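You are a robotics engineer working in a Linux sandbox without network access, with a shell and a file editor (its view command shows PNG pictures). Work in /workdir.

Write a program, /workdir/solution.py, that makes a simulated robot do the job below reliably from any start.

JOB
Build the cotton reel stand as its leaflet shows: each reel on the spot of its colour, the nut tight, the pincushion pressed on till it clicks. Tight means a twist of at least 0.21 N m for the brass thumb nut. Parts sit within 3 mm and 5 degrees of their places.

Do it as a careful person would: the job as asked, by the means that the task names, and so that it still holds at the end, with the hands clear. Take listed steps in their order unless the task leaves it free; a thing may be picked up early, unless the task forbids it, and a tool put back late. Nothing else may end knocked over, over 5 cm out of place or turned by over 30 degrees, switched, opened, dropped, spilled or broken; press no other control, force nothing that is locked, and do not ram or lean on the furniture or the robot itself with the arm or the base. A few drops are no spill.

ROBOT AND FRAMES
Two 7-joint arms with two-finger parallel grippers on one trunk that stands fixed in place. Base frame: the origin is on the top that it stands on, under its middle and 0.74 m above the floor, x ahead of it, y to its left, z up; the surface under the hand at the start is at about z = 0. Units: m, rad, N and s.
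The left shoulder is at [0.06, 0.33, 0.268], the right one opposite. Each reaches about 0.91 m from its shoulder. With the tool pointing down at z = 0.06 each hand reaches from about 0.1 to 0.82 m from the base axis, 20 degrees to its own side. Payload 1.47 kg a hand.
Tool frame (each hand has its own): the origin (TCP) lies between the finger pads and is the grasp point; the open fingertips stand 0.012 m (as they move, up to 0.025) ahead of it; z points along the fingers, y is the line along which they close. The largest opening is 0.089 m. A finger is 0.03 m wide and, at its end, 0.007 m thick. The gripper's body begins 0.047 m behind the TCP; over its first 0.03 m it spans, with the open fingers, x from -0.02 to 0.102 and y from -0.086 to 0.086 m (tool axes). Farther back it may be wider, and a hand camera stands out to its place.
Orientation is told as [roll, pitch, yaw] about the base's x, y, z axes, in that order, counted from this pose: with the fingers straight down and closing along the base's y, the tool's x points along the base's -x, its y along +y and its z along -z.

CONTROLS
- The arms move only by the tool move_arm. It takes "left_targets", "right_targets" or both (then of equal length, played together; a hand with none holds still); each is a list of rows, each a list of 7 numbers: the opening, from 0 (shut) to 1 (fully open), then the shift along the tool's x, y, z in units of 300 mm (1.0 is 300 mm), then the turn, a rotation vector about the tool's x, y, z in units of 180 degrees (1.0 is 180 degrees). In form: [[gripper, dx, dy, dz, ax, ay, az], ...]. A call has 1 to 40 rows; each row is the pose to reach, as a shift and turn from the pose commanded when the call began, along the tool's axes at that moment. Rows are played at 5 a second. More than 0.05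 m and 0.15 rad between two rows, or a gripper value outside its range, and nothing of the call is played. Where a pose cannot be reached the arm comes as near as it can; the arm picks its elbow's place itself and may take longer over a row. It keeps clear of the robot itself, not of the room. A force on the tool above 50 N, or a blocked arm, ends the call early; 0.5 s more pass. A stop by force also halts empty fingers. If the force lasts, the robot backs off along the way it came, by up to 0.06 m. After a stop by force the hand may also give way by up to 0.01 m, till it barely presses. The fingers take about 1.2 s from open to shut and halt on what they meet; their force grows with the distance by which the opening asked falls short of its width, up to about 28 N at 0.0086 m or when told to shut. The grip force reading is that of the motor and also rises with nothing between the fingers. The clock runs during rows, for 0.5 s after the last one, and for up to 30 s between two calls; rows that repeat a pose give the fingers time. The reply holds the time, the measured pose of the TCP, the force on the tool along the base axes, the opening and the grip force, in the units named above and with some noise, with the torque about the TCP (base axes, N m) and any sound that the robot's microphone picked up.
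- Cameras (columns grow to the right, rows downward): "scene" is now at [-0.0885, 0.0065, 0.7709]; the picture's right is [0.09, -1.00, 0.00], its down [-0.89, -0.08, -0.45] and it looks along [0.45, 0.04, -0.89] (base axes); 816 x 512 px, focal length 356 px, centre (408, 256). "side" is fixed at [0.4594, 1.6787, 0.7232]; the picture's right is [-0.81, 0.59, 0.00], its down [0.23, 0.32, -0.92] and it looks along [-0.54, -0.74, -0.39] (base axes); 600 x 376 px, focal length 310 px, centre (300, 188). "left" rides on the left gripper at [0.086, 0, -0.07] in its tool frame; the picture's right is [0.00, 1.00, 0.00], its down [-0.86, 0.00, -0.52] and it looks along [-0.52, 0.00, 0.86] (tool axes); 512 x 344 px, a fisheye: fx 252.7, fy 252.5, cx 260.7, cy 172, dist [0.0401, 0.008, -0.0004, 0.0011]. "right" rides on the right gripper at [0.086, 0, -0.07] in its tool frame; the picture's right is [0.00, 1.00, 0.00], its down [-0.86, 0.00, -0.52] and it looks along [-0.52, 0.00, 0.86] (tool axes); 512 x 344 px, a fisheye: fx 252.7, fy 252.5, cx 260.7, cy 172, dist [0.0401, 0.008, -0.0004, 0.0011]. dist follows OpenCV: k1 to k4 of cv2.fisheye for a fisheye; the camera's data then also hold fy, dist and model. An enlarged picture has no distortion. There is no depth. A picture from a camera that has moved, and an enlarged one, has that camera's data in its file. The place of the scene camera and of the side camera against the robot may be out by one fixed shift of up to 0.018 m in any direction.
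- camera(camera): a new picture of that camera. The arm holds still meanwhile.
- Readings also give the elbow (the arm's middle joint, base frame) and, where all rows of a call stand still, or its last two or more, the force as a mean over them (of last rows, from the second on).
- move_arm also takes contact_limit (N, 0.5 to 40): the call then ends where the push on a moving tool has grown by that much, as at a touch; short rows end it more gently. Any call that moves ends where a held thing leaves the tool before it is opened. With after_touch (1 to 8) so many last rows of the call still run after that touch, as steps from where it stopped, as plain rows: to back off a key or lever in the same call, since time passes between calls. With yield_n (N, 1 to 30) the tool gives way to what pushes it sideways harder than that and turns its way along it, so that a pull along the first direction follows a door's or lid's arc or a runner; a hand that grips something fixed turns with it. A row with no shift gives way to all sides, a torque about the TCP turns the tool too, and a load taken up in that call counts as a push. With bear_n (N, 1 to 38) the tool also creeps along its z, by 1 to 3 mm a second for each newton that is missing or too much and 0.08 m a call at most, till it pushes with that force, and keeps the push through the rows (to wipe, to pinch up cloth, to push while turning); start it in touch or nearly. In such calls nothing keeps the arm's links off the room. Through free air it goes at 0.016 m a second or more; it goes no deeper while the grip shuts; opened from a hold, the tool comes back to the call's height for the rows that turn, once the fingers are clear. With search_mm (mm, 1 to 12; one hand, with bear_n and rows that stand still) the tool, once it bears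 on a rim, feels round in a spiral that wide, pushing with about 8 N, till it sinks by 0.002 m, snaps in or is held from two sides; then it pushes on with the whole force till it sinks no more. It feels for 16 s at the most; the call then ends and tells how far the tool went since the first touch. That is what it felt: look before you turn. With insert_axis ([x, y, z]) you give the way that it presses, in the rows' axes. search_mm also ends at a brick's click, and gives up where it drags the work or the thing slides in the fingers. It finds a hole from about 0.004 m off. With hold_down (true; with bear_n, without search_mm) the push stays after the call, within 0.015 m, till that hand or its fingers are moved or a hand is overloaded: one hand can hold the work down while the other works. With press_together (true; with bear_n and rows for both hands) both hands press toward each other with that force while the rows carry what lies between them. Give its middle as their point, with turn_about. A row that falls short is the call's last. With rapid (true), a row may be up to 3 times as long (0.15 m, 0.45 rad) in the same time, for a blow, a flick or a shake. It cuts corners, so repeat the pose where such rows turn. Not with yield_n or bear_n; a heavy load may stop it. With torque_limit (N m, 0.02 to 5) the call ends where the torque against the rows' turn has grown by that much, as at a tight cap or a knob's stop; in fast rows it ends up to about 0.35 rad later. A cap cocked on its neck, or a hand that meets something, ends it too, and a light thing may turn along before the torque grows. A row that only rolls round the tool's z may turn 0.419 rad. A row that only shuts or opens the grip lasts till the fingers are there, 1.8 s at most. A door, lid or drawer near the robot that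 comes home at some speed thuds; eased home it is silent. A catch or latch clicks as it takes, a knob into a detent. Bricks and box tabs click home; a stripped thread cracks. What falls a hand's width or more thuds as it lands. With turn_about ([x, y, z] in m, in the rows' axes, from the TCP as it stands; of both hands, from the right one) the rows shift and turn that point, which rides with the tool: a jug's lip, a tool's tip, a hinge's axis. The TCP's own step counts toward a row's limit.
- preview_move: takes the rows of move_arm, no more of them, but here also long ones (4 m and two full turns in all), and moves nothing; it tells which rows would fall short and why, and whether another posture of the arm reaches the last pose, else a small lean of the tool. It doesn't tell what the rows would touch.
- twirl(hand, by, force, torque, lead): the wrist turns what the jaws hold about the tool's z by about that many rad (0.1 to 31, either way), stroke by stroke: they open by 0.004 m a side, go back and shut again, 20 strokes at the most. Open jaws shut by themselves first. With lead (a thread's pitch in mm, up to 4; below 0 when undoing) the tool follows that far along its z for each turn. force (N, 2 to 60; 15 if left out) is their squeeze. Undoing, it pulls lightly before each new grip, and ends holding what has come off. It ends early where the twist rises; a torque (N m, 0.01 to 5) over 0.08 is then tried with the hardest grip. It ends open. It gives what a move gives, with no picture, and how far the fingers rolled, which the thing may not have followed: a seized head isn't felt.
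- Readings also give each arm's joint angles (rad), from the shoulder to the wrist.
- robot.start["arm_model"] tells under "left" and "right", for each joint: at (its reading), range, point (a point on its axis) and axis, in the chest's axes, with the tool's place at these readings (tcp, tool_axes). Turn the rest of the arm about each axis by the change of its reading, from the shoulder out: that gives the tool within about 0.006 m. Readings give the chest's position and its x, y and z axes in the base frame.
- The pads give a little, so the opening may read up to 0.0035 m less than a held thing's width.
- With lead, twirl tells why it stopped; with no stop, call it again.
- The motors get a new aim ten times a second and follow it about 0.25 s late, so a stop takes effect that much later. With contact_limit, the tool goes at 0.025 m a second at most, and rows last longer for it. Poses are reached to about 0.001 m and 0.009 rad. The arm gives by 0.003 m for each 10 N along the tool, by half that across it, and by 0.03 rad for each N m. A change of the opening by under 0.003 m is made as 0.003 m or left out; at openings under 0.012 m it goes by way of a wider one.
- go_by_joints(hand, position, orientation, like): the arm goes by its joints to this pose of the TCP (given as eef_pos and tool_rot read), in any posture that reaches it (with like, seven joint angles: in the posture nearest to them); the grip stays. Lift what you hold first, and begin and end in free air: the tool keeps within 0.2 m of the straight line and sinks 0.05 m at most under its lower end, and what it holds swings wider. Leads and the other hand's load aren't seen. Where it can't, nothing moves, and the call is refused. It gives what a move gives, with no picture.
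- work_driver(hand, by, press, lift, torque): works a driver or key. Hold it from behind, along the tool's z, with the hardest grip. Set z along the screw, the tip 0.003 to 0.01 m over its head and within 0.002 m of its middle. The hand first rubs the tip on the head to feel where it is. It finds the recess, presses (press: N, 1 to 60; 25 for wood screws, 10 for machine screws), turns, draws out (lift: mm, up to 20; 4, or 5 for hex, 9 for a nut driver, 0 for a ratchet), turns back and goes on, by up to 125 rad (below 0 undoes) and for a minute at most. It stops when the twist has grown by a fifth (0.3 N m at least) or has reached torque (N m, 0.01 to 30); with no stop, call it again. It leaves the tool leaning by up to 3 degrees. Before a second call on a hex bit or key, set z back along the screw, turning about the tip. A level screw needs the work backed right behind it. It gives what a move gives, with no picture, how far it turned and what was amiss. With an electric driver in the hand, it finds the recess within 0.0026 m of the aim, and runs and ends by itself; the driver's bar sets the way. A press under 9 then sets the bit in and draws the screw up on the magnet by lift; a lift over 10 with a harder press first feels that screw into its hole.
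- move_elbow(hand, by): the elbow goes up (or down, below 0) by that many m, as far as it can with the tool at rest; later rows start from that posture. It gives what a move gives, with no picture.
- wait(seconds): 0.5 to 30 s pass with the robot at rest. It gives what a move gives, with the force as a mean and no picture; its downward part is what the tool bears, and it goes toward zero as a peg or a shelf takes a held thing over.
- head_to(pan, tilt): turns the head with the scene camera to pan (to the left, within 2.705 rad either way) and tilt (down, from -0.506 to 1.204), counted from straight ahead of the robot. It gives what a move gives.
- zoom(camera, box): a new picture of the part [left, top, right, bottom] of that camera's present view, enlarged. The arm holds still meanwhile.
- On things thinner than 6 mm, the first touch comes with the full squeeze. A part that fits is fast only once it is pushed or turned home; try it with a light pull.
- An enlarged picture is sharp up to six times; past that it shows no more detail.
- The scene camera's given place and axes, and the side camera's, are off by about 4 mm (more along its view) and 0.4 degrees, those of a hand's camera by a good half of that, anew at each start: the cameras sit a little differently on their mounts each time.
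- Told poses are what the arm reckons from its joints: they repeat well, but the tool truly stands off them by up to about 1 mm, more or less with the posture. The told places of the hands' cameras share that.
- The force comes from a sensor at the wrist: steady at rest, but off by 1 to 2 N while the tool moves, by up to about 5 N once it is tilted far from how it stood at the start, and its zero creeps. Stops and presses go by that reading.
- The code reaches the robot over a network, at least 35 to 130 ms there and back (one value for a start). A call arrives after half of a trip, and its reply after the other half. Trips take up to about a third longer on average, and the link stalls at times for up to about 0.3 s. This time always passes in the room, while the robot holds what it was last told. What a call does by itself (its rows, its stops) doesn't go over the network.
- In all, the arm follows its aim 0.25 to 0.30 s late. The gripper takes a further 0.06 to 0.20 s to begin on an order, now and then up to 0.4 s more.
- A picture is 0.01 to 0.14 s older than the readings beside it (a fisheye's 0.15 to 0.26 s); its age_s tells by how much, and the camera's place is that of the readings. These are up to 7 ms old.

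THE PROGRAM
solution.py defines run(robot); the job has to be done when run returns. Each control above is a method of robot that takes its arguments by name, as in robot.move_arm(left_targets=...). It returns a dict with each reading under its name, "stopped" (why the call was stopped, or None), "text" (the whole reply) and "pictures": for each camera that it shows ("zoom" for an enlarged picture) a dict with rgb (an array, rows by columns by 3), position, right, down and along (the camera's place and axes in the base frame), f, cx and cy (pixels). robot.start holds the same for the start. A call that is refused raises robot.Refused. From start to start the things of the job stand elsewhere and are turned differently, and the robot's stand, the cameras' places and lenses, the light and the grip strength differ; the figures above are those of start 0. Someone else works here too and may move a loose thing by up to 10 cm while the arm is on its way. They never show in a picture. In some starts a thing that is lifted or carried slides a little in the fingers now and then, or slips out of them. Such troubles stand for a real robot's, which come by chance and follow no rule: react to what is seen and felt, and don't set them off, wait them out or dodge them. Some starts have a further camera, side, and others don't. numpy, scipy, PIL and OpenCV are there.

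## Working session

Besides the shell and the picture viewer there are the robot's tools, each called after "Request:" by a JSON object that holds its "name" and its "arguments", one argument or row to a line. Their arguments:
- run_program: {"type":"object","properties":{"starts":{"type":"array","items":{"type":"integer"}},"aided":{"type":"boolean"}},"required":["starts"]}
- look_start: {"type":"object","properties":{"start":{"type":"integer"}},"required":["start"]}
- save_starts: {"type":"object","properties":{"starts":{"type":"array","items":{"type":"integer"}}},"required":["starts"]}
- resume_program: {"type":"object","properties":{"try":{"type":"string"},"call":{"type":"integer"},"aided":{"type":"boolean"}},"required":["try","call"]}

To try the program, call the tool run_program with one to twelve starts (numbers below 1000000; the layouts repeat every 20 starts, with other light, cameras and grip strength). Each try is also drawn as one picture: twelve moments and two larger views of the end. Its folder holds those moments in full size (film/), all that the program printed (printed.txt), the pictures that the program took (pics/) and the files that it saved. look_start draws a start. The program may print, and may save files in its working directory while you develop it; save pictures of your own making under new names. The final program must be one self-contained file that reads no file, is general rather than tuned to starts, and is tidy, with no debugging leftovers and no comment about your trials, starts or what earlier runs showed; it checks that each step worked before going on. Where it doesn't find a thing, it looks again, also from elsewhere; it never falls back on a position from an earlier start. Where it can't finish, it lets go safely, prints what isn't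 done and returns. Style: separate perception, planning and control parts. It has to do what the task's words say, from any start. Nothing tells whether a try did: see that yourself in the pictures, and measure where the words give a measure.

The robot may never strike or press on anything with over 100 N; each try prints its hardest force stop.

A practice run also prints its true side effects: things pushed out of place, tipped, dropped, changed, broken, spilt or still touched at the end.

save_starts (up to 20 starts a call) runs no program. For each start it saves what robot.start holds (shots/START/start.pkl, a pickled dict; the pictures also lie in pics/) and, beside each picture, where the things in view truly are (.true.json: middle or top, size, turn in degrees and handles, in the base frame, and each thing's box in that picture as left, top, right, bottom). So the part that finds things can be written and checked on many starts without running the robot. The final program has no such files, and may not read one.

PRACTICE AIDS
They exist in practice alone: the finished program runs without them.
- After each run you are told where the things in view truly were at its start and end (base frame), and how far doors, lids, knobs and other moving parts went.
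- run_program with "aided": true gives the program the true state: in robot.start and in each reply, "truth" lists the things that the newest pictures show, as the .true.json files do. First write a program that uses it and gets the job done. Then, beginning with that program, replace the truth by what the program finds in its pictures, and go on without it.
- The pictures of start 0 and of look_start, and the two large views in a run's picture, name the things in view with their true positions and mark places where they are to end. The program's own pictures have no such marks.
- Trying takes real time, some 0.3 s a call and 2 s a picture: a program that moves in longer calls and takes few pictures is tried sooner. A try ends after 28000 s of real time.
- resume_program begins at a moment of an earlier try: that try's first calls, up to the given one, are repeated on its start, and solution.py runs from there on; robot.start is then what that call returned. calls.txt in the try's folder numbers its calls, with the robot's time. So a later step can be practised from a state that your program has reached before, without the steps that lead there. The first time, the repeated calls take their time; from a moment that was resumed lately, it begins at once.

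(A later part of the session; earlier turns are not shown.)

```bash
cd /workdir; cat src/15_world.py src/30_control.py
```

```text
def find_clutter(view, walls, leaflets, bodies):
    """Posts round every coloured thing on the table that is none of the bodies."""
    known = np.zeros(view.rgb.shape[:2], np.uint8)
    for body in bodies:
        draw(known, view.camera, body, "hidden")
    for foot in leaflets:
        corners = leaflet_points(np.array([[-0.5], [0.5]]) * LEAFLET_WIDTH, [0.0, 1.0])
        fill_hull(known, view.camera, foot + corners.reshape(-1, 3), HIDDEN)

    def square(metres):
        return np.ones((1 + round(metres / view.camera.pixel_size(np.zeros(3))),) * 2, np.uint8)

    vivid = np.linalg.norm(cv2.blur(view.chroma, (3, 3)), axis=2) > 0.12
    strange = (vivid & (cv2.dilate(known, square(0.016)) == 0)).astype(np.uint8)
    strange = cv2.dilate(cv2.morphologyEx(strange, cv2.MORPH_OPEN, square(0.005)), square(0.006))
    heights = np.arange(0.0, 0.15, 0.005)
    cells = np.array([(x, y, 0.0) for x in np.arange(0.0, walls[0] - 0.05, 0.01)
                      for y in np.arange(walls[1] + 0.05, 0.8, 0.01)])
    filled = sample(strange, view.camera.project(cells[:, None] + heights[:, None] * UP))
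    mostly = np.cumsum(filled, axis=1) >= 0.75 * np.arange(1, len(heights) + 1)
    tops = (heights * filled * mostly).max(1) * filled[:, 0]
    return np.column_stack([cells[:, :2], np.full(len(cells), 0.007), tops + 0.01])[tops > 0]


# ---- What is known of the table ------------------------------------------------------

SEEN, SURELY_SEEN = 0.6, 0.72                   # scores of a sighting
TRACKED = 0.45                                  # support of a fit of the stand


class World:
    """The room, and the last place at which each part was seen."""

    def __init__(self):
        self.walls, self.leaflets = None, []
        self.clutter = np.empty((0, 4))
        self.parts = {}
        self.mounted = set()
        self.lost = set()                       # not where they were last seen
        self.fallen = set()                     # these may lie on their sides

    def loose(self):
        return [shape for shape in LOOSE_PARTS if shape not in self.mounted]

    def stand(self):
        return [body for shape, body in self.parts.items() if shape is BASE or shape in self.mounted]

    def riders(self, host):
        return [self.parts[shape] for shape in LOOSE_PARTS
                if shape in self.mounted and HOST[shape] is host]

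    def neighbours(self, shape):
        """The loose parts that may be in the way of a hand that takes this one, nearest first."""
        gaps = {other: np.linalg.norm(self.parts[other].middle - self.parts[shape].middle)
                - other.radius for other in self.loose() if other is not shape}
        return sorted((other for other in gaps if gaps[other] < 0.09), key=gaps.get)

    def seat(self, shape):
        return seat_on(self.parts[HOST[shape]], shape)

    def stand_shape(self):
        """The base and all that is mounted on it, as one shape."""
        inner = [self.parts[BASE].inverse().carry(self.parts[shape]) for shape in self.mounted]
        return replace(BASE, solids=BASE.solids + tuple(
            solid.placed(body) for body in inner for solid in body.shape.solids))

    def tier_twist(self):
        return wrap(self.parts[TIER].yaw - self.parts[BASE].yaw)

    def note(self, body):
        """Notes a part's new place; what is mounted on it goes along."""
        for rider in self.riders(body.shape):
            self.note(body.carry(self.parts[body.shape].inverse().carry(rider)))
        self.parts[body.shape] = body
        self.lost.discard(body.shape)

    def note_drop(self, body):
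        """Notes where a part left the fingers; where it came to rest has yet to be seen."""
        self.note(body)
        self.lost.add(body.shape)
        self.fallen.add(body.shape)

    def read_room(self, view):
        self.walls = find_walls(view) or self.walls
        self.leaflets = find_leaflets(view) or self.leaflets

    def read_table(self, view):
        self.parts = {shape: body for shape, body in self.parts.items() if shape is BASE}
        self.spot(view, [BASE, *LOOSE_PARTS])
        self.clutter = find_clutter(view, self.walls, self.leaflets, self.parts.values())

    def spot(self, view, shapes):
        """Looks for parts that rest on the table, notes them and returns their shapes."""
        found = [Sighting(replace(body, shape=shape), score)
                 for shape in shapes for lean in (0.0, *shape.leans * (shape in self.fallen))
                 for body, score in sightings(view, resting_poses(
                     self.stand_shape() if shape is BASE else shape, lean=lean))]
        taken = [body for body in self.stand() if BASE not in shapes]
        for body, score in sorted(found, key=lambda sighting: -sighting.score):
            before = self.parts.get(body.shape)
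            moved = before is not None and np.linalg.norm(before.middle - body.middle) > 0.04
            if (score > (SURELY_SEEN if moved else SEEN) and self._is_open(view, body, taken)
                    and all(other.shape is not body.shape for other in taken)):
                taken.append(body)
                self.note(body)
                if moved or before is None:
                    nearby = post_distances(self.clutter, body.rim_points()) < 0.01
                    self.clutter = self.clutter[~nearby]
        return {body.shape for body in taken} & {*shapes}

    def _is_open(self, view, body, others):
        """Whether the body would have room, and the camera a free sight of it."""
        eye, (ahead, right) = view.camera.position, self.walls
        ray = np.linspace(body.middle, eye, int(np.linalg.norm(eye - body.middle) / 0.004))
        if body.middle[0] > ahead or body.middle[1] < right or any(
                leaflet_distances(foot, ray).min() < 0 for foot in self.leaflets):
            return False
        posts = np.reshape([post for other in others for post in other.posts()], (-1, 4))
        radii = 0.6 * body.shape.radius * (np.arange(len(ray)) == 0)
        return bool(np.all(post_distances(posts, ray, radii) > 0))

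    def track(self, view, host, held=None):
        """Measures the base or the mounted tier anew; tells whether it was where expected."""
        body, riders = self.parts[host], [r for r in self.riders(host) if r.shape is not TIER]
        in_front = [view.tool.carry(held)] if held else []
        if host is BASE and TIER in self.mounted:
            in_front += [self.parts[TIER], *self.riders(TIER)]
        fit = fit_resting(view, body, in_front, [body.inverse().carry(r) for r in riders])
        if fit.support > TRACKED:
            self.note(fit.body)
        return fit.support > TRACKED

    def confirm(self, view, seat):
        """A part as the picture shows it on its pin, at about this place; or None."""
        shape = seat.shape
        order = nearest_last(view, [seat] + [b for b in self.stand() if b.shape is not shape])
        in_front = order[[body.shape for body in order].index(shape) + 1:]
        fit = fit_on_pin(view, seat, in_front)
        return fit.body if judge(view, fit, in_front, alone=False).score > SEEN else None


# ======================================================================================
# Control
# ======================================================================================

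MOST_ROWS = 40
SETTLE_ROWS = 2                                 # a picture is up to 0.26 s old
SCENE_ZOOM = 2.5


class Mishap(Exception):
    """A step went wrong in a way that a new attempt may mend."""


class Link:
    """The robot, with its latest readings."""

    def __init__(self, robot):
        self.robot = robot
        self.readings = dict(robot.start)
        self.heard_click = False

    def call(self, control, **arguments):
        try:
            reply = getattr(self.robot, control)(**arguments)
        except self.robot.Refused as refusal:
            raise Mishap(f"{control} was refused: {refusal}") from refusal
        if control != "preview_move":
            self.readings.update(reply)
            self.heard_click |= bool(re.search(r"heard:.*(snap|click)", reply["text"]))
        return reply

    def picture(self, camera, box=None):
        if box is None:
            return self.call("camera", camera=camera)["pictures"][camera]
        return self.call("zoom", camera=camera, box=[int(v) for v in box])["pictures"]["zoom"]


class Head:
    """The scene camera."""

    def __init__(self, link):
        self.link = link
        self.gains = white_balance(link.robot.start["pictures"]["scene"]["rgb"])
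        self.shift = np.zeros(3)                # how far its told place is out

    def aim(self, pan):
        self.link.call("head_to", pan=pan, tilt=1.1)

    def look(self):
        return self.view_of(self.link.picture("scene"))

    def look_closely(self, points):
        """The whole picture, made sharper round the points by four enlarged pictures."""
        whole = self.link.picture("scene")
        camera = self.view_of(whole).camera
        size = np.array(camera.size)
        pixels = np.clip(camera.project(points), 0, size)
        low, high = pixels.min(0), pixels.max(0)
        tile = np.minimum(size * ((high - low) / size).max() * 0.51, size)
        mosaic = dict(whole, **{key: whole[key] * SCENE_ZOOM for key in ("f", "cx", "cy")})
        canvas = cv2.resize(whole["rgb"], None, fx=SCENE_ZOOM, fy=SCENE_ZOOM)
        for corner in itertools.product(*zip(low, high - tile)):
            corner = np.clip(corner, 0, size - tile)
            part = self.link.picture("scene", [*corner, *(corner + tile)])
            scale = mosaic["f"] / part["f"]
            warp = [[scale, 0, mosaic["cx"] - 0.5 - scale * (part["cx"] - 0.5)],
                    [0, scale, mosaic["cy"] - 0.5 - scale * (part["cy"] - 0.5)]]
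            cv2.warpAffine(part["rgb"], np.array(warp), canvas.shape[1::-1], canvas,
                           borderMode=cv2.BORDER_TRANSPARENT)
        return dict(mosaic, rgb=canvas)

    def view_of(self, picture):
        return View(dict(picture, position=np.add(picture["position"], self.shift)), self.gains)


class Arm:
    """One arm with its fingers and its camera."""

    def __init__(self, link, side):
        self.link, self.side = link, side
        start = link.robot.start
        self.chain = Chain(start["arm_model"][side], start["chest position"])
        self.lens = start["pictures"][side]
        self.gains = white_balance(self.lens["rgb"])
        self.mount_error = np.zeros(6)
        self.calibrated = False                 # only then does it aim well enough for a pin
        self.pose = self.measured_pose          # as commanded: rows count from here
        self.width = min(self.opening, FULL_OPENING)
        self.held = None                        # the part in the fingers, in the tool's frame
        self.refused = []                       # targets that the robot would not go to

    def reading(self, name):
        return np.array(self.link.readings[f"{self.side}_{name}"])

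    @property
    def measured_pose(self):
        rotation = Rotation.from_euler("xyz", self.reading("tool_rot")).as_matrix()
        return Frame(self.reading("eef_pos"), rotation @ TOOL_DOWN)

    @property
    def opening(self):
        return float(self.reading("opening"))

    @property
    def posture(self):
        return self.chain.posture(self.reading("joint angles"))

    def _rows(self, poses):
        rows, previous = [], np.zeros(3)
        for pose in map(self.pose.inverse().carry, poses):
            spin = rotation_vector(pose.axes)
            if np.linalg.norm(spin - previous) > np.pi:         # more than half a turn
                spin = spin * (1 - 2 * np.pi / np.linalg.norm(spin))
            previous = spin
            rows.append([self.width / FULL_OPENING, *(pose.origin / 0.3), *(spin / np.pi)])
        return {f"{self.side}_targets": np.array(rows).tolist()}

    def can_follow(self, poses):
        """Asks the robot whether it would reach all of the poses."""
        stride = -(-len(poses) // MOST_ROWS)
        reply = self.link.call("preview_move", **self._rows(poses[::-stride][::-1]))
        return f"{self.side} hand would fall short" not in reply["text"]

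    def play(self, poses, **limits):
        """Plays one call's rows and keeps track of the commanded pose."""
        start, goal = self.pose, poses[-1]
        reply = self.link.call("move_arm", **self._rows(poses), **limits)
        self.pose, measured = goal, self.measured_pose
        if "row's line" in reply["text"]:
            way = goal.origin - start.origin
            self.pose = goal.shifted(way * ((measured.origin - goal.origin) @ way)
                                     / max(way @ way, 1e-12))
        distance, angle = self.pose.gap_to(measured)
        if "measured one" in reply["text"] or distance > 0.004 or angle > 0.025:
            self.pose = measured
        return reply

    def travel(self, poses):
        """Follows the poses through free air and comes to rest."""
        poses = poses + poses[-1:] * SETTLE_ROWS
        for first in range(0, len(poses), MOST_ROWS):
            reply = self.play(poses[first:first + MOST_ROWS])
            if reply["stopped"]:
                raise Mishap(f"the {self.side} arm was stopped: {reply['stopped']}")
        if self.measured_pose.gap_to(poses[-1])[0] > 0.004:
            raise Mishap(f"the {self.side} arm fell short")

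    def follow(self, way):
        """Takes the steps of a way as far as the robot agrees; tells whether it got there."""
        for kind, leg in itertools.groupby(way.steps, type):
            leg = list(leg)
            descent = line(way.above, way.target) if leg[-1] is way.steps[-1] else []
            if kind is not Posture and self.can_follow(leg + descent):
                self.travel(leg)
            elif kind is not Posture or not self.take_posture(leg[-1]):
                self.refused.append(way.target)
                return False
        return True

    def rise(self, height):
        self.travel(line(self.pose, self.pose.shifted(UP * height)))

    def feel_towards(self, goal, force, step=0.012):
        """Goes straight and slowly to the goal, or till the push has grown by the force."""
        return self.play(line(self.pose, goal, step)[:MOST_ROWS], contact_limit=force)

    def feel_round(self):
        """Bears down on a rim and feels round it till the held part sinks."""
        down = (-self.pose.axes[2]).tolist()
        reply = self.play([self.pose] * 3, bear_n=8, search_mm=3, insert_axis=down)
        self.pose = self.measured_pose
        return reply

    def set_width(self, width):
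        """Opens the fingers to a width; 0 grips."""
        self.width = min(width, FULL_OPENING)
        self.play([self.pose])

    def holds(self, held):
        """Whether the fingers stand as far apart as a part in them is wide."""
        return -0.006 < self.opening - gripped_width(held) < 0.003

    def let_go(self, clearance):
        self.set_width(open_width(self.held, clearance))
        self.held = None

    def take_posture(self, posture):
        """Moves the elbow while the tool stays where it is; tells whether the robot agreed."""
        orientation = Rotation.from_matrix(self.pose.axes @ TOOL_DOWN).as_euler("xyz")
        try:
            self.link.call("go_by_joints", hand=self.side, position=self.pose.origin.tolist(),
                           orientation=orientation.tolist(), like=posture.joints.tolist())
        except Mishap:
            return False
        return True

    def screw_down(self, torque):
        """Turns a nut along its thread; tells whether it came to take the torque."""
        for _ in range(8):
            stopped = self.link.call("twirl", hand=self.side, by=9.0, torque=torque,
                                     lead=THREAD_PITCH_MM)["stopped"]
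            self.pose, self.width = self.measured_pose, min(self.opening, FULL_OPENING)
            if stopped:
                return "torque asked" in stopped
        return False

    def look(self, points):
        """An enlarged picture of the hand's camera that holds the points, as far as it can."""
        local = self.measured_pose.carry(HAND_CAMERA).inverse().point(points)
        local[:, 2] = np.maximum(local[:, 2], 0.01)
        lens, size = self.lens, np.array(self.lens["rgb"].shape[1::-1])
        matrix = np.array([[lens["f"], 0, lens["cx"]], [0, lens["fy"], lens["cy"]], [0, 0, 1]])
        pixels = cv2.fisheye.distortPoints((local[:, :2] / local[:, 2:])[None], matrix,
                                           np.array(lens["dist"], float))[0]
        low, high = np.clip([pixels.min(0), pixels.max(0)], 0, size)
        side = np.clip((high - low).max(), 90, size.min())
        corner = np.clip((low + high - side) / 2, 0, size - side)
        picture = self.link.picture(self.side, [*corner, *(corner + side)])
        return View(picture, self.gains, self.mount_error, self.opening)
```

```bash
cd /workdir; cat src/20_planning.py
```

```text
# ======================================================================================
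# Planning
# ======================================================================================

ROW_SHIFT, ROW_TURN = 0.042, 0.14               # the most that one row moves the tool
TOUCH_MARGIN = 0.0025                           # kept from things beside a grasp
SWING_MARGIN = 0.02                             # kept from things while travelling
FIXTURE_MARGIN = 0.012                          # kept from the walls and the robot itself
SWING_FLOOR = 0.095                             # long ways stay above all loose parts
FINGER_CLEARANCE = 0.008                        # on each side of a part that is to be taken
RELEASE_CLEARANCE = 0.004
LOOK_RISE = 0.09                                # above a grasp, the hand looks at the part
HOVER_GAP = 0.018                               # between a held part and the tip of its pin
SET_GAP = 0.001                                 # a part is let go this high above its seat
ELBOW_RANGE = (0.75, 3.02)                      # neither stretched out nor folded up
MOST_SWIVEL = 0.45                              # of the third joint
WRIST = np.array([0.0, 0.0, -0.247])            # in the tool's frame
YAWS = np.arange(24) * np.pi / 12


# ---- The arm's kinematics ------------------------------------------------------------

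class Posture(NamedTuple):
    joints: np.ndarray
    tool: Frame
    points: np.ndarray                          # a point on each joint's axis
    axes: np.ndarray

    def links(self):
        """Spheres (x, y, z, radius) that hold the arm from above its shoulder to the hand."""
        (_, shoulder, upper, elbow, _, wrist, flange), axes = self.points, self.axes
        forearm = wrist + axes[4] * ((elbow - wrist) @ axes[4])
        spheres = [(shoulder + 0.65 * (upper - shoulder), 0.06), (upper, 0.06),
                   (elbow + 0.055 * axes[3], 0.06), (elbow - 0.055 * axes[3], 0.06),
                   (wrist + 0.04 * axes[5], 0.05), (wrist - 0.04 * axes[5], 0.05), (flange, 0.04)]
        spheres += [(forearm + t * (wrist - forearm), 0.055) for t in (0.3, 0.45, 0.6, 0.8)]
        spheres += [(forearm + 0.27 * (wrist - forearm) + side * axes[3], 0.05)
                    for side in (-0.065, 0.065)]
        spheres += [(self.tool.point([0, 0, z]), 0.044) for z in (-0.19, -0.225, -0.26)]
        return np.array([[*centre, radius] for centre, radius in spheres])

    def outline(self):
        """Spheres that hold the whole arm with its foot and its hand."""
        shoulder, across = self.points[1], self.axes[1]
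        spheres = [(shoulder * [1, 1, t], 0.065) for t in (0.1, 0.3, 0.5, 0.7)]
        spheres += [(shoulder + t * across + rise * (self.points[2] - shoulder), 0.065)
                    for t in (-0.07, 0.0, 0.07) for rise in (0.0, 0.35)]
        spheres += [(self.tool.point(local), radius) for local, radius in (
            ((0, 0, -0.11), 0.065), ((0.09, 0, -0.085), 0.04),
            ((0, 0.045, -0.045), 0.05), ((0, -0.045, -0.045), 0.05), ((0, 0, -0.01), 0.05))]
        return np.vstack([self.links(), [[*centre, radius] for centre, radius in spheres]])


class Chain:
    """The joints of one arm."""

    def __init__(self, model, chest):
        self.rest = np.array(model["at"])
        self.low, self.high = np.transpose(model["range"]) + [[0.05], [-0.05]]
        self.low[3], self.high[3] = ELBOW_RANGE
        self.points = np.add(model["point"], chest)
        self.axes = model["axis"] / np.linalg.norm(model["axis"], axis=1, keepdims=True)
        self.tool = Frame(np.add(model["tcp"], chest), np.transpose(model["tool_axes"]))
        self.shoulder = self.points[1]

    def posture(self, joints):
        rotation, shift = np.eye(3), np.zeros(3)
        points, axes = np.empty((7, 3)), np.empty((7, 3))
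        for k, angle in enumerate(joints - self.rest):
            points[k], axes[k] = rotation @ self.points[k] + shift, rotation @ self.axes[k]
            rotation = rotation @ turn(self.axes[k] * angle)
            shift = points[k] - rotation @ self.points[k]
        return Posture(joints, Frame(shift, rotation).carry(self.tool), points, axes)

    def follow(self, posture, pose, swivel=None):
        """The posture that the least joint motion gives for a pose nearby, or None.

        This is how the arm itself follows rows. A swivel fixes the third joint.
        """
        before = posture.joints
        for _ in range(3):
            tool = posture.tool
            jacobian = np.vstack([np.cross(posture.axes, tool.origin - posture.points).T,
                                  posture.axes.T, np.eye(7)[2] * (swivel is not None)])
            error = np.concatenate([pose.origin - tool.origin,
                                    rotation_vector(pose.axes @ tool.axes.T),
                                    [(swivel or 0.0) - posture.joints[2]]])
            step = np.linalg.solve(jacobian.T @ jacobian + 1e-6 * np.eye(7), jacobian.T @ error)
            posture = self.posture(posture.joints + step)
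        joints = posture.joints
        within = np.all((joints >= np.minimum(self.low, before - 0.01))
                        & (joints <= np.maximum(self.high, before + 0.01)))
        smooth = abs(joints - before).max() < 0.6
        reached = np.linalg.norm(posture.tool.origin - pose.origin) < 0.001
        return posture if within and smooth and reached else None

    def bearing(self, point):
        return np.arctan2(*(point - self.shoulder)[1::-1])

    def reach(self, point):
        return np.linalg.norm((point - self.shoulder)[..., :2], axis=-1)


# ---- Obstacles -----------------------------------------------------------------------

def surface_points(boxes, spacing):
    points = []
    for low, high in boxes:
        lines = [np.linspace(a, b, 1 + int(np.ceil((b - a) / spacing))) for a, b in zip(low, high)]
        grid = np.stack(np.meshgrid(*lines), -1).reshape(-1, 3)
        on_face = np.isclose(grid[:, :2], low[:2]) | np.isclose(grid[:, :2], high[:2])
        points.append(grid[on_face.any(1) | np.isclose(grid[:, 2], high[2])])
    return np.vstack(points)


@lru_cache(maxsize=None)
def hand_points(opening, spacing):
    return surface_points(HAND_BOXES + finger_boxes(opening), spacing)


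@dataclass(frozen=True)
class Obstacles:
    """What one arm has to keep clear of."""
    things: np.ndarray                          # posts round the parts
    clutter: np.ndarray                         # posts round whatever else lies on the table
    leaflets: list
    walls: tuple
    robot_posts: np.ndarray
    other_arm: np.ndarray                       # spheres
    refused: tuple = ()                         # poses that the robot would not go to

    @classmethod
    def of(cls, world, chain, other_arm, without=None, refused=()):
        things = [post for shape, body in world.parts.items() if shape is not without
                  for post in body.posts()]
        robot_posts = [(0, 0, 0.055, 0.06), (0, 0, 0.04, 0.9),
                       (*chain.shoulder[:2], 0.062, 0.03), (*chain.shoulder[:2], 0.052, 0.32)]
        return cls(np.reshape(things, (-1, 4)), world.clutter, world.leaflets, world.walls,
                   np.array(robot_posts), other_arm.outline(), tuple(refused))

    def with_body(self, body):
        return replace(self, things=np.vstack([self.things, body.posts()]))

    def on_table(self, points, radii=0.0, horizon=0.03):
        """The distance to each thing on the table that is within the horizon."""
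        far = horizon + np.max(radii)
        low, high = points.min(0) - far, points.max(0) + far
        result = [[horizon], [(leaflet_distances(foot, points) - radii).min() - 0.01
                              for foot in self.leaflets]]
        for posts in (self.things, self.clutter):
            near = posts[np.all((posts[:, :2] + posts[:, 2:3] > low[:2])
                                & (posts[:, :2] - posts[:, 2:3] < high[:2]), axis=1)
                         & (posts[:, 3] > low[2])]
            if len(near):
                lower = points[:, 2] <= max(near[:, 3].max() + far, points[:, 2].min())
                distances = post_distances(near, points[lower],
                                           np.broadcast_to(radii, lower.shape)[lower])
                result.append(distances if posts is self.things else [distances.min()])
        return np.concatenate(result)

    def to_fixtures(self, points, radii=0.0):
        """The distance to the walls and the robot, less what is uncertain about each."""
        ahead, right = self.walls
        to_walls = np.minimum(ahead - points[:, 0], points[:, 1] - right) - 0.015
        to_arm = (cdist(points, self.other_arm[:, :3]) - self.other_arm[:, 3]).min(1) - 0.02
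        return min((np.minimum(to_walls, to_arm) - radii).min(),
                   post_distances(self.robot_posts, points, radii).min() + 0.003)


# ---- Ways from pose to pose ----------------------------------------------------------

def line(start, goal, step=ROW_SHIFT):
    """The poses on the straight way to the goal, without the start."""
    distance, angle = start.gap_to(goal)
    count = max(1, int(np.ceil(max(distance / step, angle / ROW_TURN))))
    spin = rotation_vector(start.axes.T @ goal.axes)
    return [Frame(start.origin + t * (goal.origin - start.origin), start.axes @ turn(t * spin))
            for t in np.arange(1, count + 1) / count]


def tool_pose(pad_point, yaw, tilt=0.0, pad=PAD):
    """The tool with its pads at a point. A tilt above 0 lowers the camera's side."""
    axes = turn(UP * yaw) @ TOOL_DOWN @ turn([0.0, -tilt, 0.0])
    return Frame(pad_point - axes @ pad, axes)


class Target(NamedTuple):
    """A pose for the tool, to be reached straight down from this far above it."""
    pose: Frame
    cost: float = 0.0
    rise: float = 0.0


class Way(NamedTuple):
    """Travel to a pose above the target; from there the hand can go straight down to it."""
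    steps: list
    above: Frame
    target: Frame
    posture: Posture                            # above the target
    cost: float
    opening: float                              # that there is room for


class Planner:
    """Finds ways for one arm, with its fingers at some opening and perhaps a part in them."""

    def __init__(self, chain, obstacles, opening, held=None):
        self.chain, self.obstacles, self.opening = chain, obstacles, opening
        self.fine, self.coarse = (hand_points(round(opening, 3), s) for s in (0.007, 0.016))
        self.load = held.rim_points() if held else np.empty((0, 3))

    def crowding(self, pose):
        """How tight a pose is for the hand: 0 in the open, infinite where it would touch."""
        points = pose.point(self.coarse)
        if points[:, 2].min() < 0.001 or self.obstacles.to_fixtures(points) < FIXTURE_MARGIN:
            return np.inf
        distances = self.obstacles.on_table(pose.point(self.fine))
        if distances.min() < TOUCH_MARGIN:
            return np.inf
        return float((np.clip(1 - distances / 0.025, 0, 1) ** 3).sum())

    def trace(self, posture, poses, swivel=np.inf):
        """The steps along the poses and the last posture, or None if the arm can't or mustn't.

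        A step is a pose, or a posture that brings back an elbow which has drifted aside by
        more than the swivel.
        """
        least, steps = min(FIXTURE_MARGIN, self.room_left(posture) - 0.002), []
        for pose in poses:
            posture = self.chain.follow(posture, pose)
            if posture is None or self.room_left(posture) < least:
                return None
            steps.append(pose)
            level = self.level_elbow(posture) if abs(posture.joints[2]) > swivel else None
            if level:
                posture = level
                steps.append(level)
        return steps, posture

    def room_left(self, posture):
        spheres = posture.links()
        centres, radii = spheres[:, :3], spheres[:, 3]
        return min(self.obstacles.to_fixtures(centres, radii),
                   self.obstacles.to_fixtures(posture.tool.point(self.coarse)),
                   self.obstacles.on_table(centres, radii).min(), (centres[:, 2] - radii).min())

    def level_elbow(self, posture):
        """The posture for the same pose with the arm in one upright plane, or None."""
        points = posture.tool.point(np.vstack([self.coarse, self.load]))
        if min(points[:, 2].min(), self.obstacles.on_table(points).min()) < 0.029:
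            return None
        for swivel in np.linspace(posture.joints[2], 0.0, 9)[1:]:
            posture = self.chain.follow(posture, posture.tool, swivel)
            if posture is None or self.room_left(posture) < FIXTURE_MARGIN:
                return None
        return posture

    def yaw_change(self, posture, goal):
        """The turn about the vertical, to the goal's yaw, that keeps the wrist within range."""
        start, end = (self.chain.bearing(pose.point(WRIST)) for pose in (posture.tool, goal))
        changes = wrap(goal.yaw - posture.tool.yaw) + np.array([0, 2, -2]) * np.pi
        rolls = posture.joints[6] + np.sign(posture.axes[6, 2]) * (changes - end + start)
        best = abs(rolls).argmin()
        return changes[best], rolls[best]

    def swing(self, start, goal, yaw_change):
        """Closely spaced poses that take the wrist round the shoulder; every third is a row."""
        chain = self.chain
        ends = np.array([(chain.bearing(p), chain.reach(p), p[2])
                         for p in (start.point(WRIST), goal.point(WRIST))])
        lean = rotation_vector((turn(UP * yaw_change) @ start.axes).T @ goal.axes)

        def pose_at(t):
            bearing, reach, z = ends[0] + t * (ends[1] - ends[0])
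            wrist = chain.shoulder * [1, 1, 0] + reach * heading(bearing) + UP * z
            axes = turn(UP * t * yaw_change) @ start.axes @ turn(t * lean)
            return Frame(wrist - axes @ WRIST, axes)

        tenths = [pose_at(t).gap_to(pose_at(t + 0.1)) for t in (0.0, 0.45, 0.9)]
        rows = int(10 * np.max(np.divide(tenths, (ROW_SHIFT, ROW_TURN)))) + 1
        return [pose_at(t) for t in np.linspace(0, 1, 3 * rows + 1)]

    def route(self, posture, start, goal):
        """Up, across and down again, as low as is safe: the steps and the last posture."""
        yaw_change, _ = self.yaw_change(posture, goal)
        travel = np.linalg.norm((goal.origin - start.origin)[:2]) + 0.1 * abs(yaw_change)
        margin = min(SWING_MARGIN, TOUCH_MARGIN + 0.3 * travel)
        floor = SWING_FLOOR if travel > 0.05 else 0.0
        cloud = np.vstack([self.coarse, self.load])

        def is_free(pose):
            points = pose.point(cloud)
            return points[:, 2].min() > floor and self.obstacles.on_table(points).min() > margin

        lowest, tries = min(start.origin[2], goal.origin[2]), 0
        for height in np.arange(lowest, max(lowest, 0.42) + 0.01, 0.025):
            first, last = (p.at_height(max(p.origin[2], height)) for p in (start, goal))
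            if not (is_free(first) and is_free(last)):
                continue
            across = self.swing(first, last, yaw_change)
            if not all(map(is_free, across)):
                continue
            poses = across[3::3]
            if first.origin[2] > start.origin[2]:
                poses = line(start, first) + [first] + poses
            if last.origin[2] > goal.origin[2]:
                poses = poses + [last] + line(last, goal)
            traced = self.trace(posture, poses, MOST_SWIVEL)
            tries += 1
            if traced or tries == 2:
                return traced
        return None

    def ways(self, posture, start, targets, most=40):
        """Yields ways to the targets, from the best on."""
        ranked = []
        for pose, cost, rise in targets:
            yaw_change, roll = self.yaw_change(posture, pose)
            cost += 0.03 * abs(yaw_change) + 0.5 * max(0.0, abs(roll) - 2.5)
            if self.within_reach(pose) and not any(map(pose.is_near, self.obstacles.refused)):
                ranked.append((cost + self.crowding(pose), len(ranked), pose, rise))
        for cost, _, pose, rise in sorted(ranked)[:most]:
            above = pose.shifted(UP * rise)
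            route = self.route(posture, start, above) if cost < np.inf else None
            if route and self.trace(route[1], line(above, pose)):
                yield Way(route[0], above, pose, route[1], cost, self.opening)

    def within_reach(self, pose):
        """A quick test by the distance of the wrist from the shoulder."""
        to_wrist = pose.point(WRIST) - self.chain.shoulder
        along = to_wrist @ pose.axes[:, 2]
        beside = np.sqrt(max(to_wrist @ to_wrist - along ** 2, 0.0)) - 0.076
        return 0.145 < np.hypot(along, beside) < 0.635


# ---- Where to put the hand -----------------------------------------------------------

def grasp_pose(body, point, yaw, tilt):
    """The tool with its pads at a point of a resting part, or as near as the fingertips allow."""
    pad = PAD + [np.clip(0.016 * np.sin(tilt), -0.008, 0.008), 0.0, 0.0]
    tips = (0.015 - abs(pad[0])) * abs(np.sin(tilt)) + (FINGER_TIP - pad[2]) * np.cos(tilt)
    return tool_pose(point + UP * max(body.bottom + tips + 0.003 - point[2], 0.0), yaw, tilt, pad)


def grasps(body):
    """Groups of like tool poses that take a resting part, from the best group on.

    Leaning grasps reach parts close to the arm's foot. A part that lies on its side is best
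    taken near one end and at a slant, so that a quarter turn of the hand stands it up. Where its
    sides are hemmed in, it is taken by its ends.
    """
    shape, axis = body.shape, body.axes[:, 2]
    if abs(axis[2]) > 0.95:
        point = body.point(UP * shape.grip_height)
        return [[grasp_pose(body, point, yaw, tilt) for yaw in YAWS]
                for tilt in (0.0, -0.3, 0.3, -0.6, 0.58, -0.9)]
    yaw, to_end = np.arctan2(axis[1], axis[0]), axis * max(shape.height / 2 - 0.008, 0.0)
    by_sides = [[grasp_pose(body, body.middle - end * np.sign(tilt) * to_end,
                            yaw + np.pi * (end < 0), tilt) for end in (1, -1)]
                for tilt in (0.6, -1.05, 0.35, 0.0, -0.3, -0.6)]
    by_ends = [[grasp_pose(body, body.middle, yaw + side * np.pi / 2, tilt) for side in (1, -1)]
               for tilt in (0.0, -0.3, 0.3, -0.6)]
    return by_sides + by_ends if shape.reversible and abs(axis[2]) < 0.2 else by_sides


def gripped_width(held):
    """How far apart the fingers stand on a part that is given in the tool's frame."""
    return held.shape.height if abs(held.axes[1, 2]) > 0.7 else held.shape.grip_width


def open_width(held, clearance):
    return min(gripped_width(held) + 2 * clearance, FULL_OPENING)


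def in_hand(tool, body):
    """The body in the tool's frame; of two like ends, the one nearer the hand is its top."""
    held = tool.inverse().carry(body)
    if held.shape.reversible and held.axes[2, 2] > 0:
        held = held.turned(turn(held.axes[:, 0] * np.pi), held.middle)
    return held


def setting(held, foot, yaw, lean=0.0):
    """The tool's pose, at this yaw, that has the held part on a point, upright or leaning."""
    axis = TOOL_DOWN @ held.axes[:, 2]
    hinge = np.cross(axis, UP) + [0.0, 1e-9, 0.0]
    excess = np.arctan2(np.linalg.norm(hinge), axis[2]) - lean
    axes = turn(UP * yaw) @ turn(hinge / np.linalg.norm(hinge) * excess) @ TOOL_DOWN
    return Frame(foot - axes @ held.origin, axes)


def seating(held, seat, yaw):
    """The tool's pose that puts the held part on its seat; the tier decides the yaw itself."""
    pose = setting(held, seat.origin, yaw)
    if held.shape.pins:
        pose = pose.turned(turn(UP * (seat.yaw - pose.carry(held).yaw)), seat.origin)
    return pose


def entry_height(shape):
    """The z at which a part's foot meets the tip of its pin."""
    if shape in ON_THE_ROD:
        return ROD_TIP
    return BASE_PIN_TIP if HOST[shape] is BASE else ON_THE_ROD[TIER] + TIER_PIN_TIP


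def seatings(held, seat):
    """Targets at which the held part is let go on its pin.

    The column, whose rod meets the palm, and a reel held at a slant slide the last of the way.
    """
    shape = held.shape
    floor = THREAD_START if shape is NUT else seat.origin[2]
    slide = 0.03 if shape is COLUMN else 0.012 if shape in SPOT_COLOUR else 0.002
    gaps = np.arange(SET_GAP, slide, 0.005)
    return [Target(seating(held, seat.at_height(floor + gap), yaw), 60 * gap,
                   entry_height(shape) + HOVER_GAP - floor - gap)
            for yaw in YAWS[:1 if shape.pins else None] for gap in gaps]


def free_spots(shape, world, obstacles, chains):
    """The best places at which to put a part down, with their costs: open, in both arms' reach."""
    spots = np.array([(x, y, 0.0) for x in np.arange(0.14, 0.6, 0.02)
                      for y in np.arange(-0.3, 0.31, 0.02)])
    reaches = np.array([chain.reach(spots) for chain in chains])
    strain = np.clip(np.maximum(0.25 - reaches, reaches - 0.52), 0, None).sum(0)
    room = np.array([min(obstacles.on_table(spot[None], horizon=0.12).min(),
                         obstacles.to_fixtures(spot[None]),
                         post_distances(world.clutter, spot[None]).min(initial=1.0) - 0.1)
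                     for spot in spots]) - max(shape.radius, shape.height / 2)
    costs = np.where(room > 0.02, 1 + 20 * strain - 10 * np.minimum(room, 0.07), np.inf)
    best = []
    for k in np.argsort(costs):
        if len(best) < 6 and all(np.linalg.norm(spots[k] - spot) > 0.035 for spot, _ in best):
            best.append((spots[k], costs[k]))
    return best


def set_downs(held, spots, lean=0.0):
    """Targets at which the held part is let go on a free spot."""
    targets = []
    for (spot, cost), yaw in itertools.product(spots, YAWS[::2]):
        pose = setting(held, spot, yaw, lean)
        body = pose.carry(held)
        shift = (spot - body.middle) * [1, 1, 0] + UP * (SET_GAP - body.bottom)
        targets.append(Target(pose.shifted(shift), cost, LOOK_RISE))
    return targets


def plan_fetch(chain, obstacles, posture, body, destinations):
    """The way to the best grasp from which the arm can go on to one of destinations(held)."""
    options = itertools.product((FINGER_CLEARANCE, RELEASE_CLEARANCE), grasps(body))
    at_grasp = obstacles.with_body(body) if body.upright else obstacles
    for rank, (clearance, group) in enumerate(options):
        held = in_hand(group[0], body)
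        fetcher = Planner(chain, at_grasp, open_width(held, clearance))
        targets = [Target(pose, np.sqrt(rank), LOOK_RISE) for pose in group]
        for way in itertools.islice(fetcher.ways(posture, posture.tool, targets),
                                    12 if body.shape.pins else 2):
            held = in_hand(way.target, body)
            carrier = Planner(chain, obstacles, open_width(held, RELEASE_CLEARANCE), held)
            for onward in carrier.ways(way.posture, way.above, destinations(held), most=12):
                farthest = max(chain.reach(w.target.origin) for w in (way, onward))
                return way._replace(cost=way.cost + onward.cost + 2 * farthest)
    return None


def hemmed_in(world, chain, other_arm, shape):
    """Whether the stand, built up to this part's turn, will leave the hand no room to take it."""
    obstacles = Obstacles.of(world, chain, other_arm)
    base = world.parts[BASE]
    for earlier in LOOSE_PARTS[:LOOSE_PARTS.index(shape)]:
        obstacles = obstacles.with_body(final_place(base, earlier))
    planner = Planner(chain, obstacles, shape.grip_width + 2 * FINGER_CLEARANCE)
    return all(planner.crowding(pose) == np.inf
               for group in grasps(world.parts[shape]) for pose in group)


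def viewpoints(point, yaws, height, behind, cost=0.0):
    """Targets from which the camera sees a point that is this far ahead of the fingers."""
    return [Target(tool_pose(point * [1, 1, 0] + UP * height - behind * heading(yaw), yaw), cost)
            for yaw in yaws]


def inspection_viewpoints(seat, third):
    """Targets that see a part on the stand at a slant, from one of three sides."""
    yaws, top = YAWS[8 * third:8 * third + 8:2], seat.origin[2] + seat.shape.height
    return (viewpoints(seat.origin, yaws, top + 0.05, 0.11)
            + viewpoints(seat.origin, yaws, 0.26, 0.05, 1.0))


def calibration_viewpoints(chain, base, quarter):
    """Targets that see the base from one of four sides, from two heights in turn."""
    yaws = chain.bearing(base.origin) + (quarter + 0.5) * np.pi / 2 + np.array([0.0, -0.3, 0.3])
    return (viewpoints(base.origin, yaws, 0.13, 0.11) * (quarter % 2)
            + viewpoints(base.origin, yaws, 0.23, 0.0, 1.0)
            + viewpoints(base.origin, yaws, 0.23, 0.08, 1.0))


def search_points(world, near):
    """Points all over the table, from those closest to any of the given places on."""
    points = [np.array([x, y, 0.0]) for x in (0.1, 0.32, 0.54)
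              for y in np.arange(0.5, world.walls[1], -0.2)]
    return sorted(points, key=lambda point: cdist([point], near).min())


def rest_poses(chain, outward, height):
    """High targets near the shoulder, turned out by about this angle."""
    side = np.sign(chain.shoulder[1])
    return [Target(tool_pose(chain.shoulder * [1, 1, 0] + 0.27 * heading(side * (outward - less))
                             + UP * height, yaw), less)
            for less in (0.0, 0.2, 0.4, 0.6) for yaw in YAWS[::2]]
```

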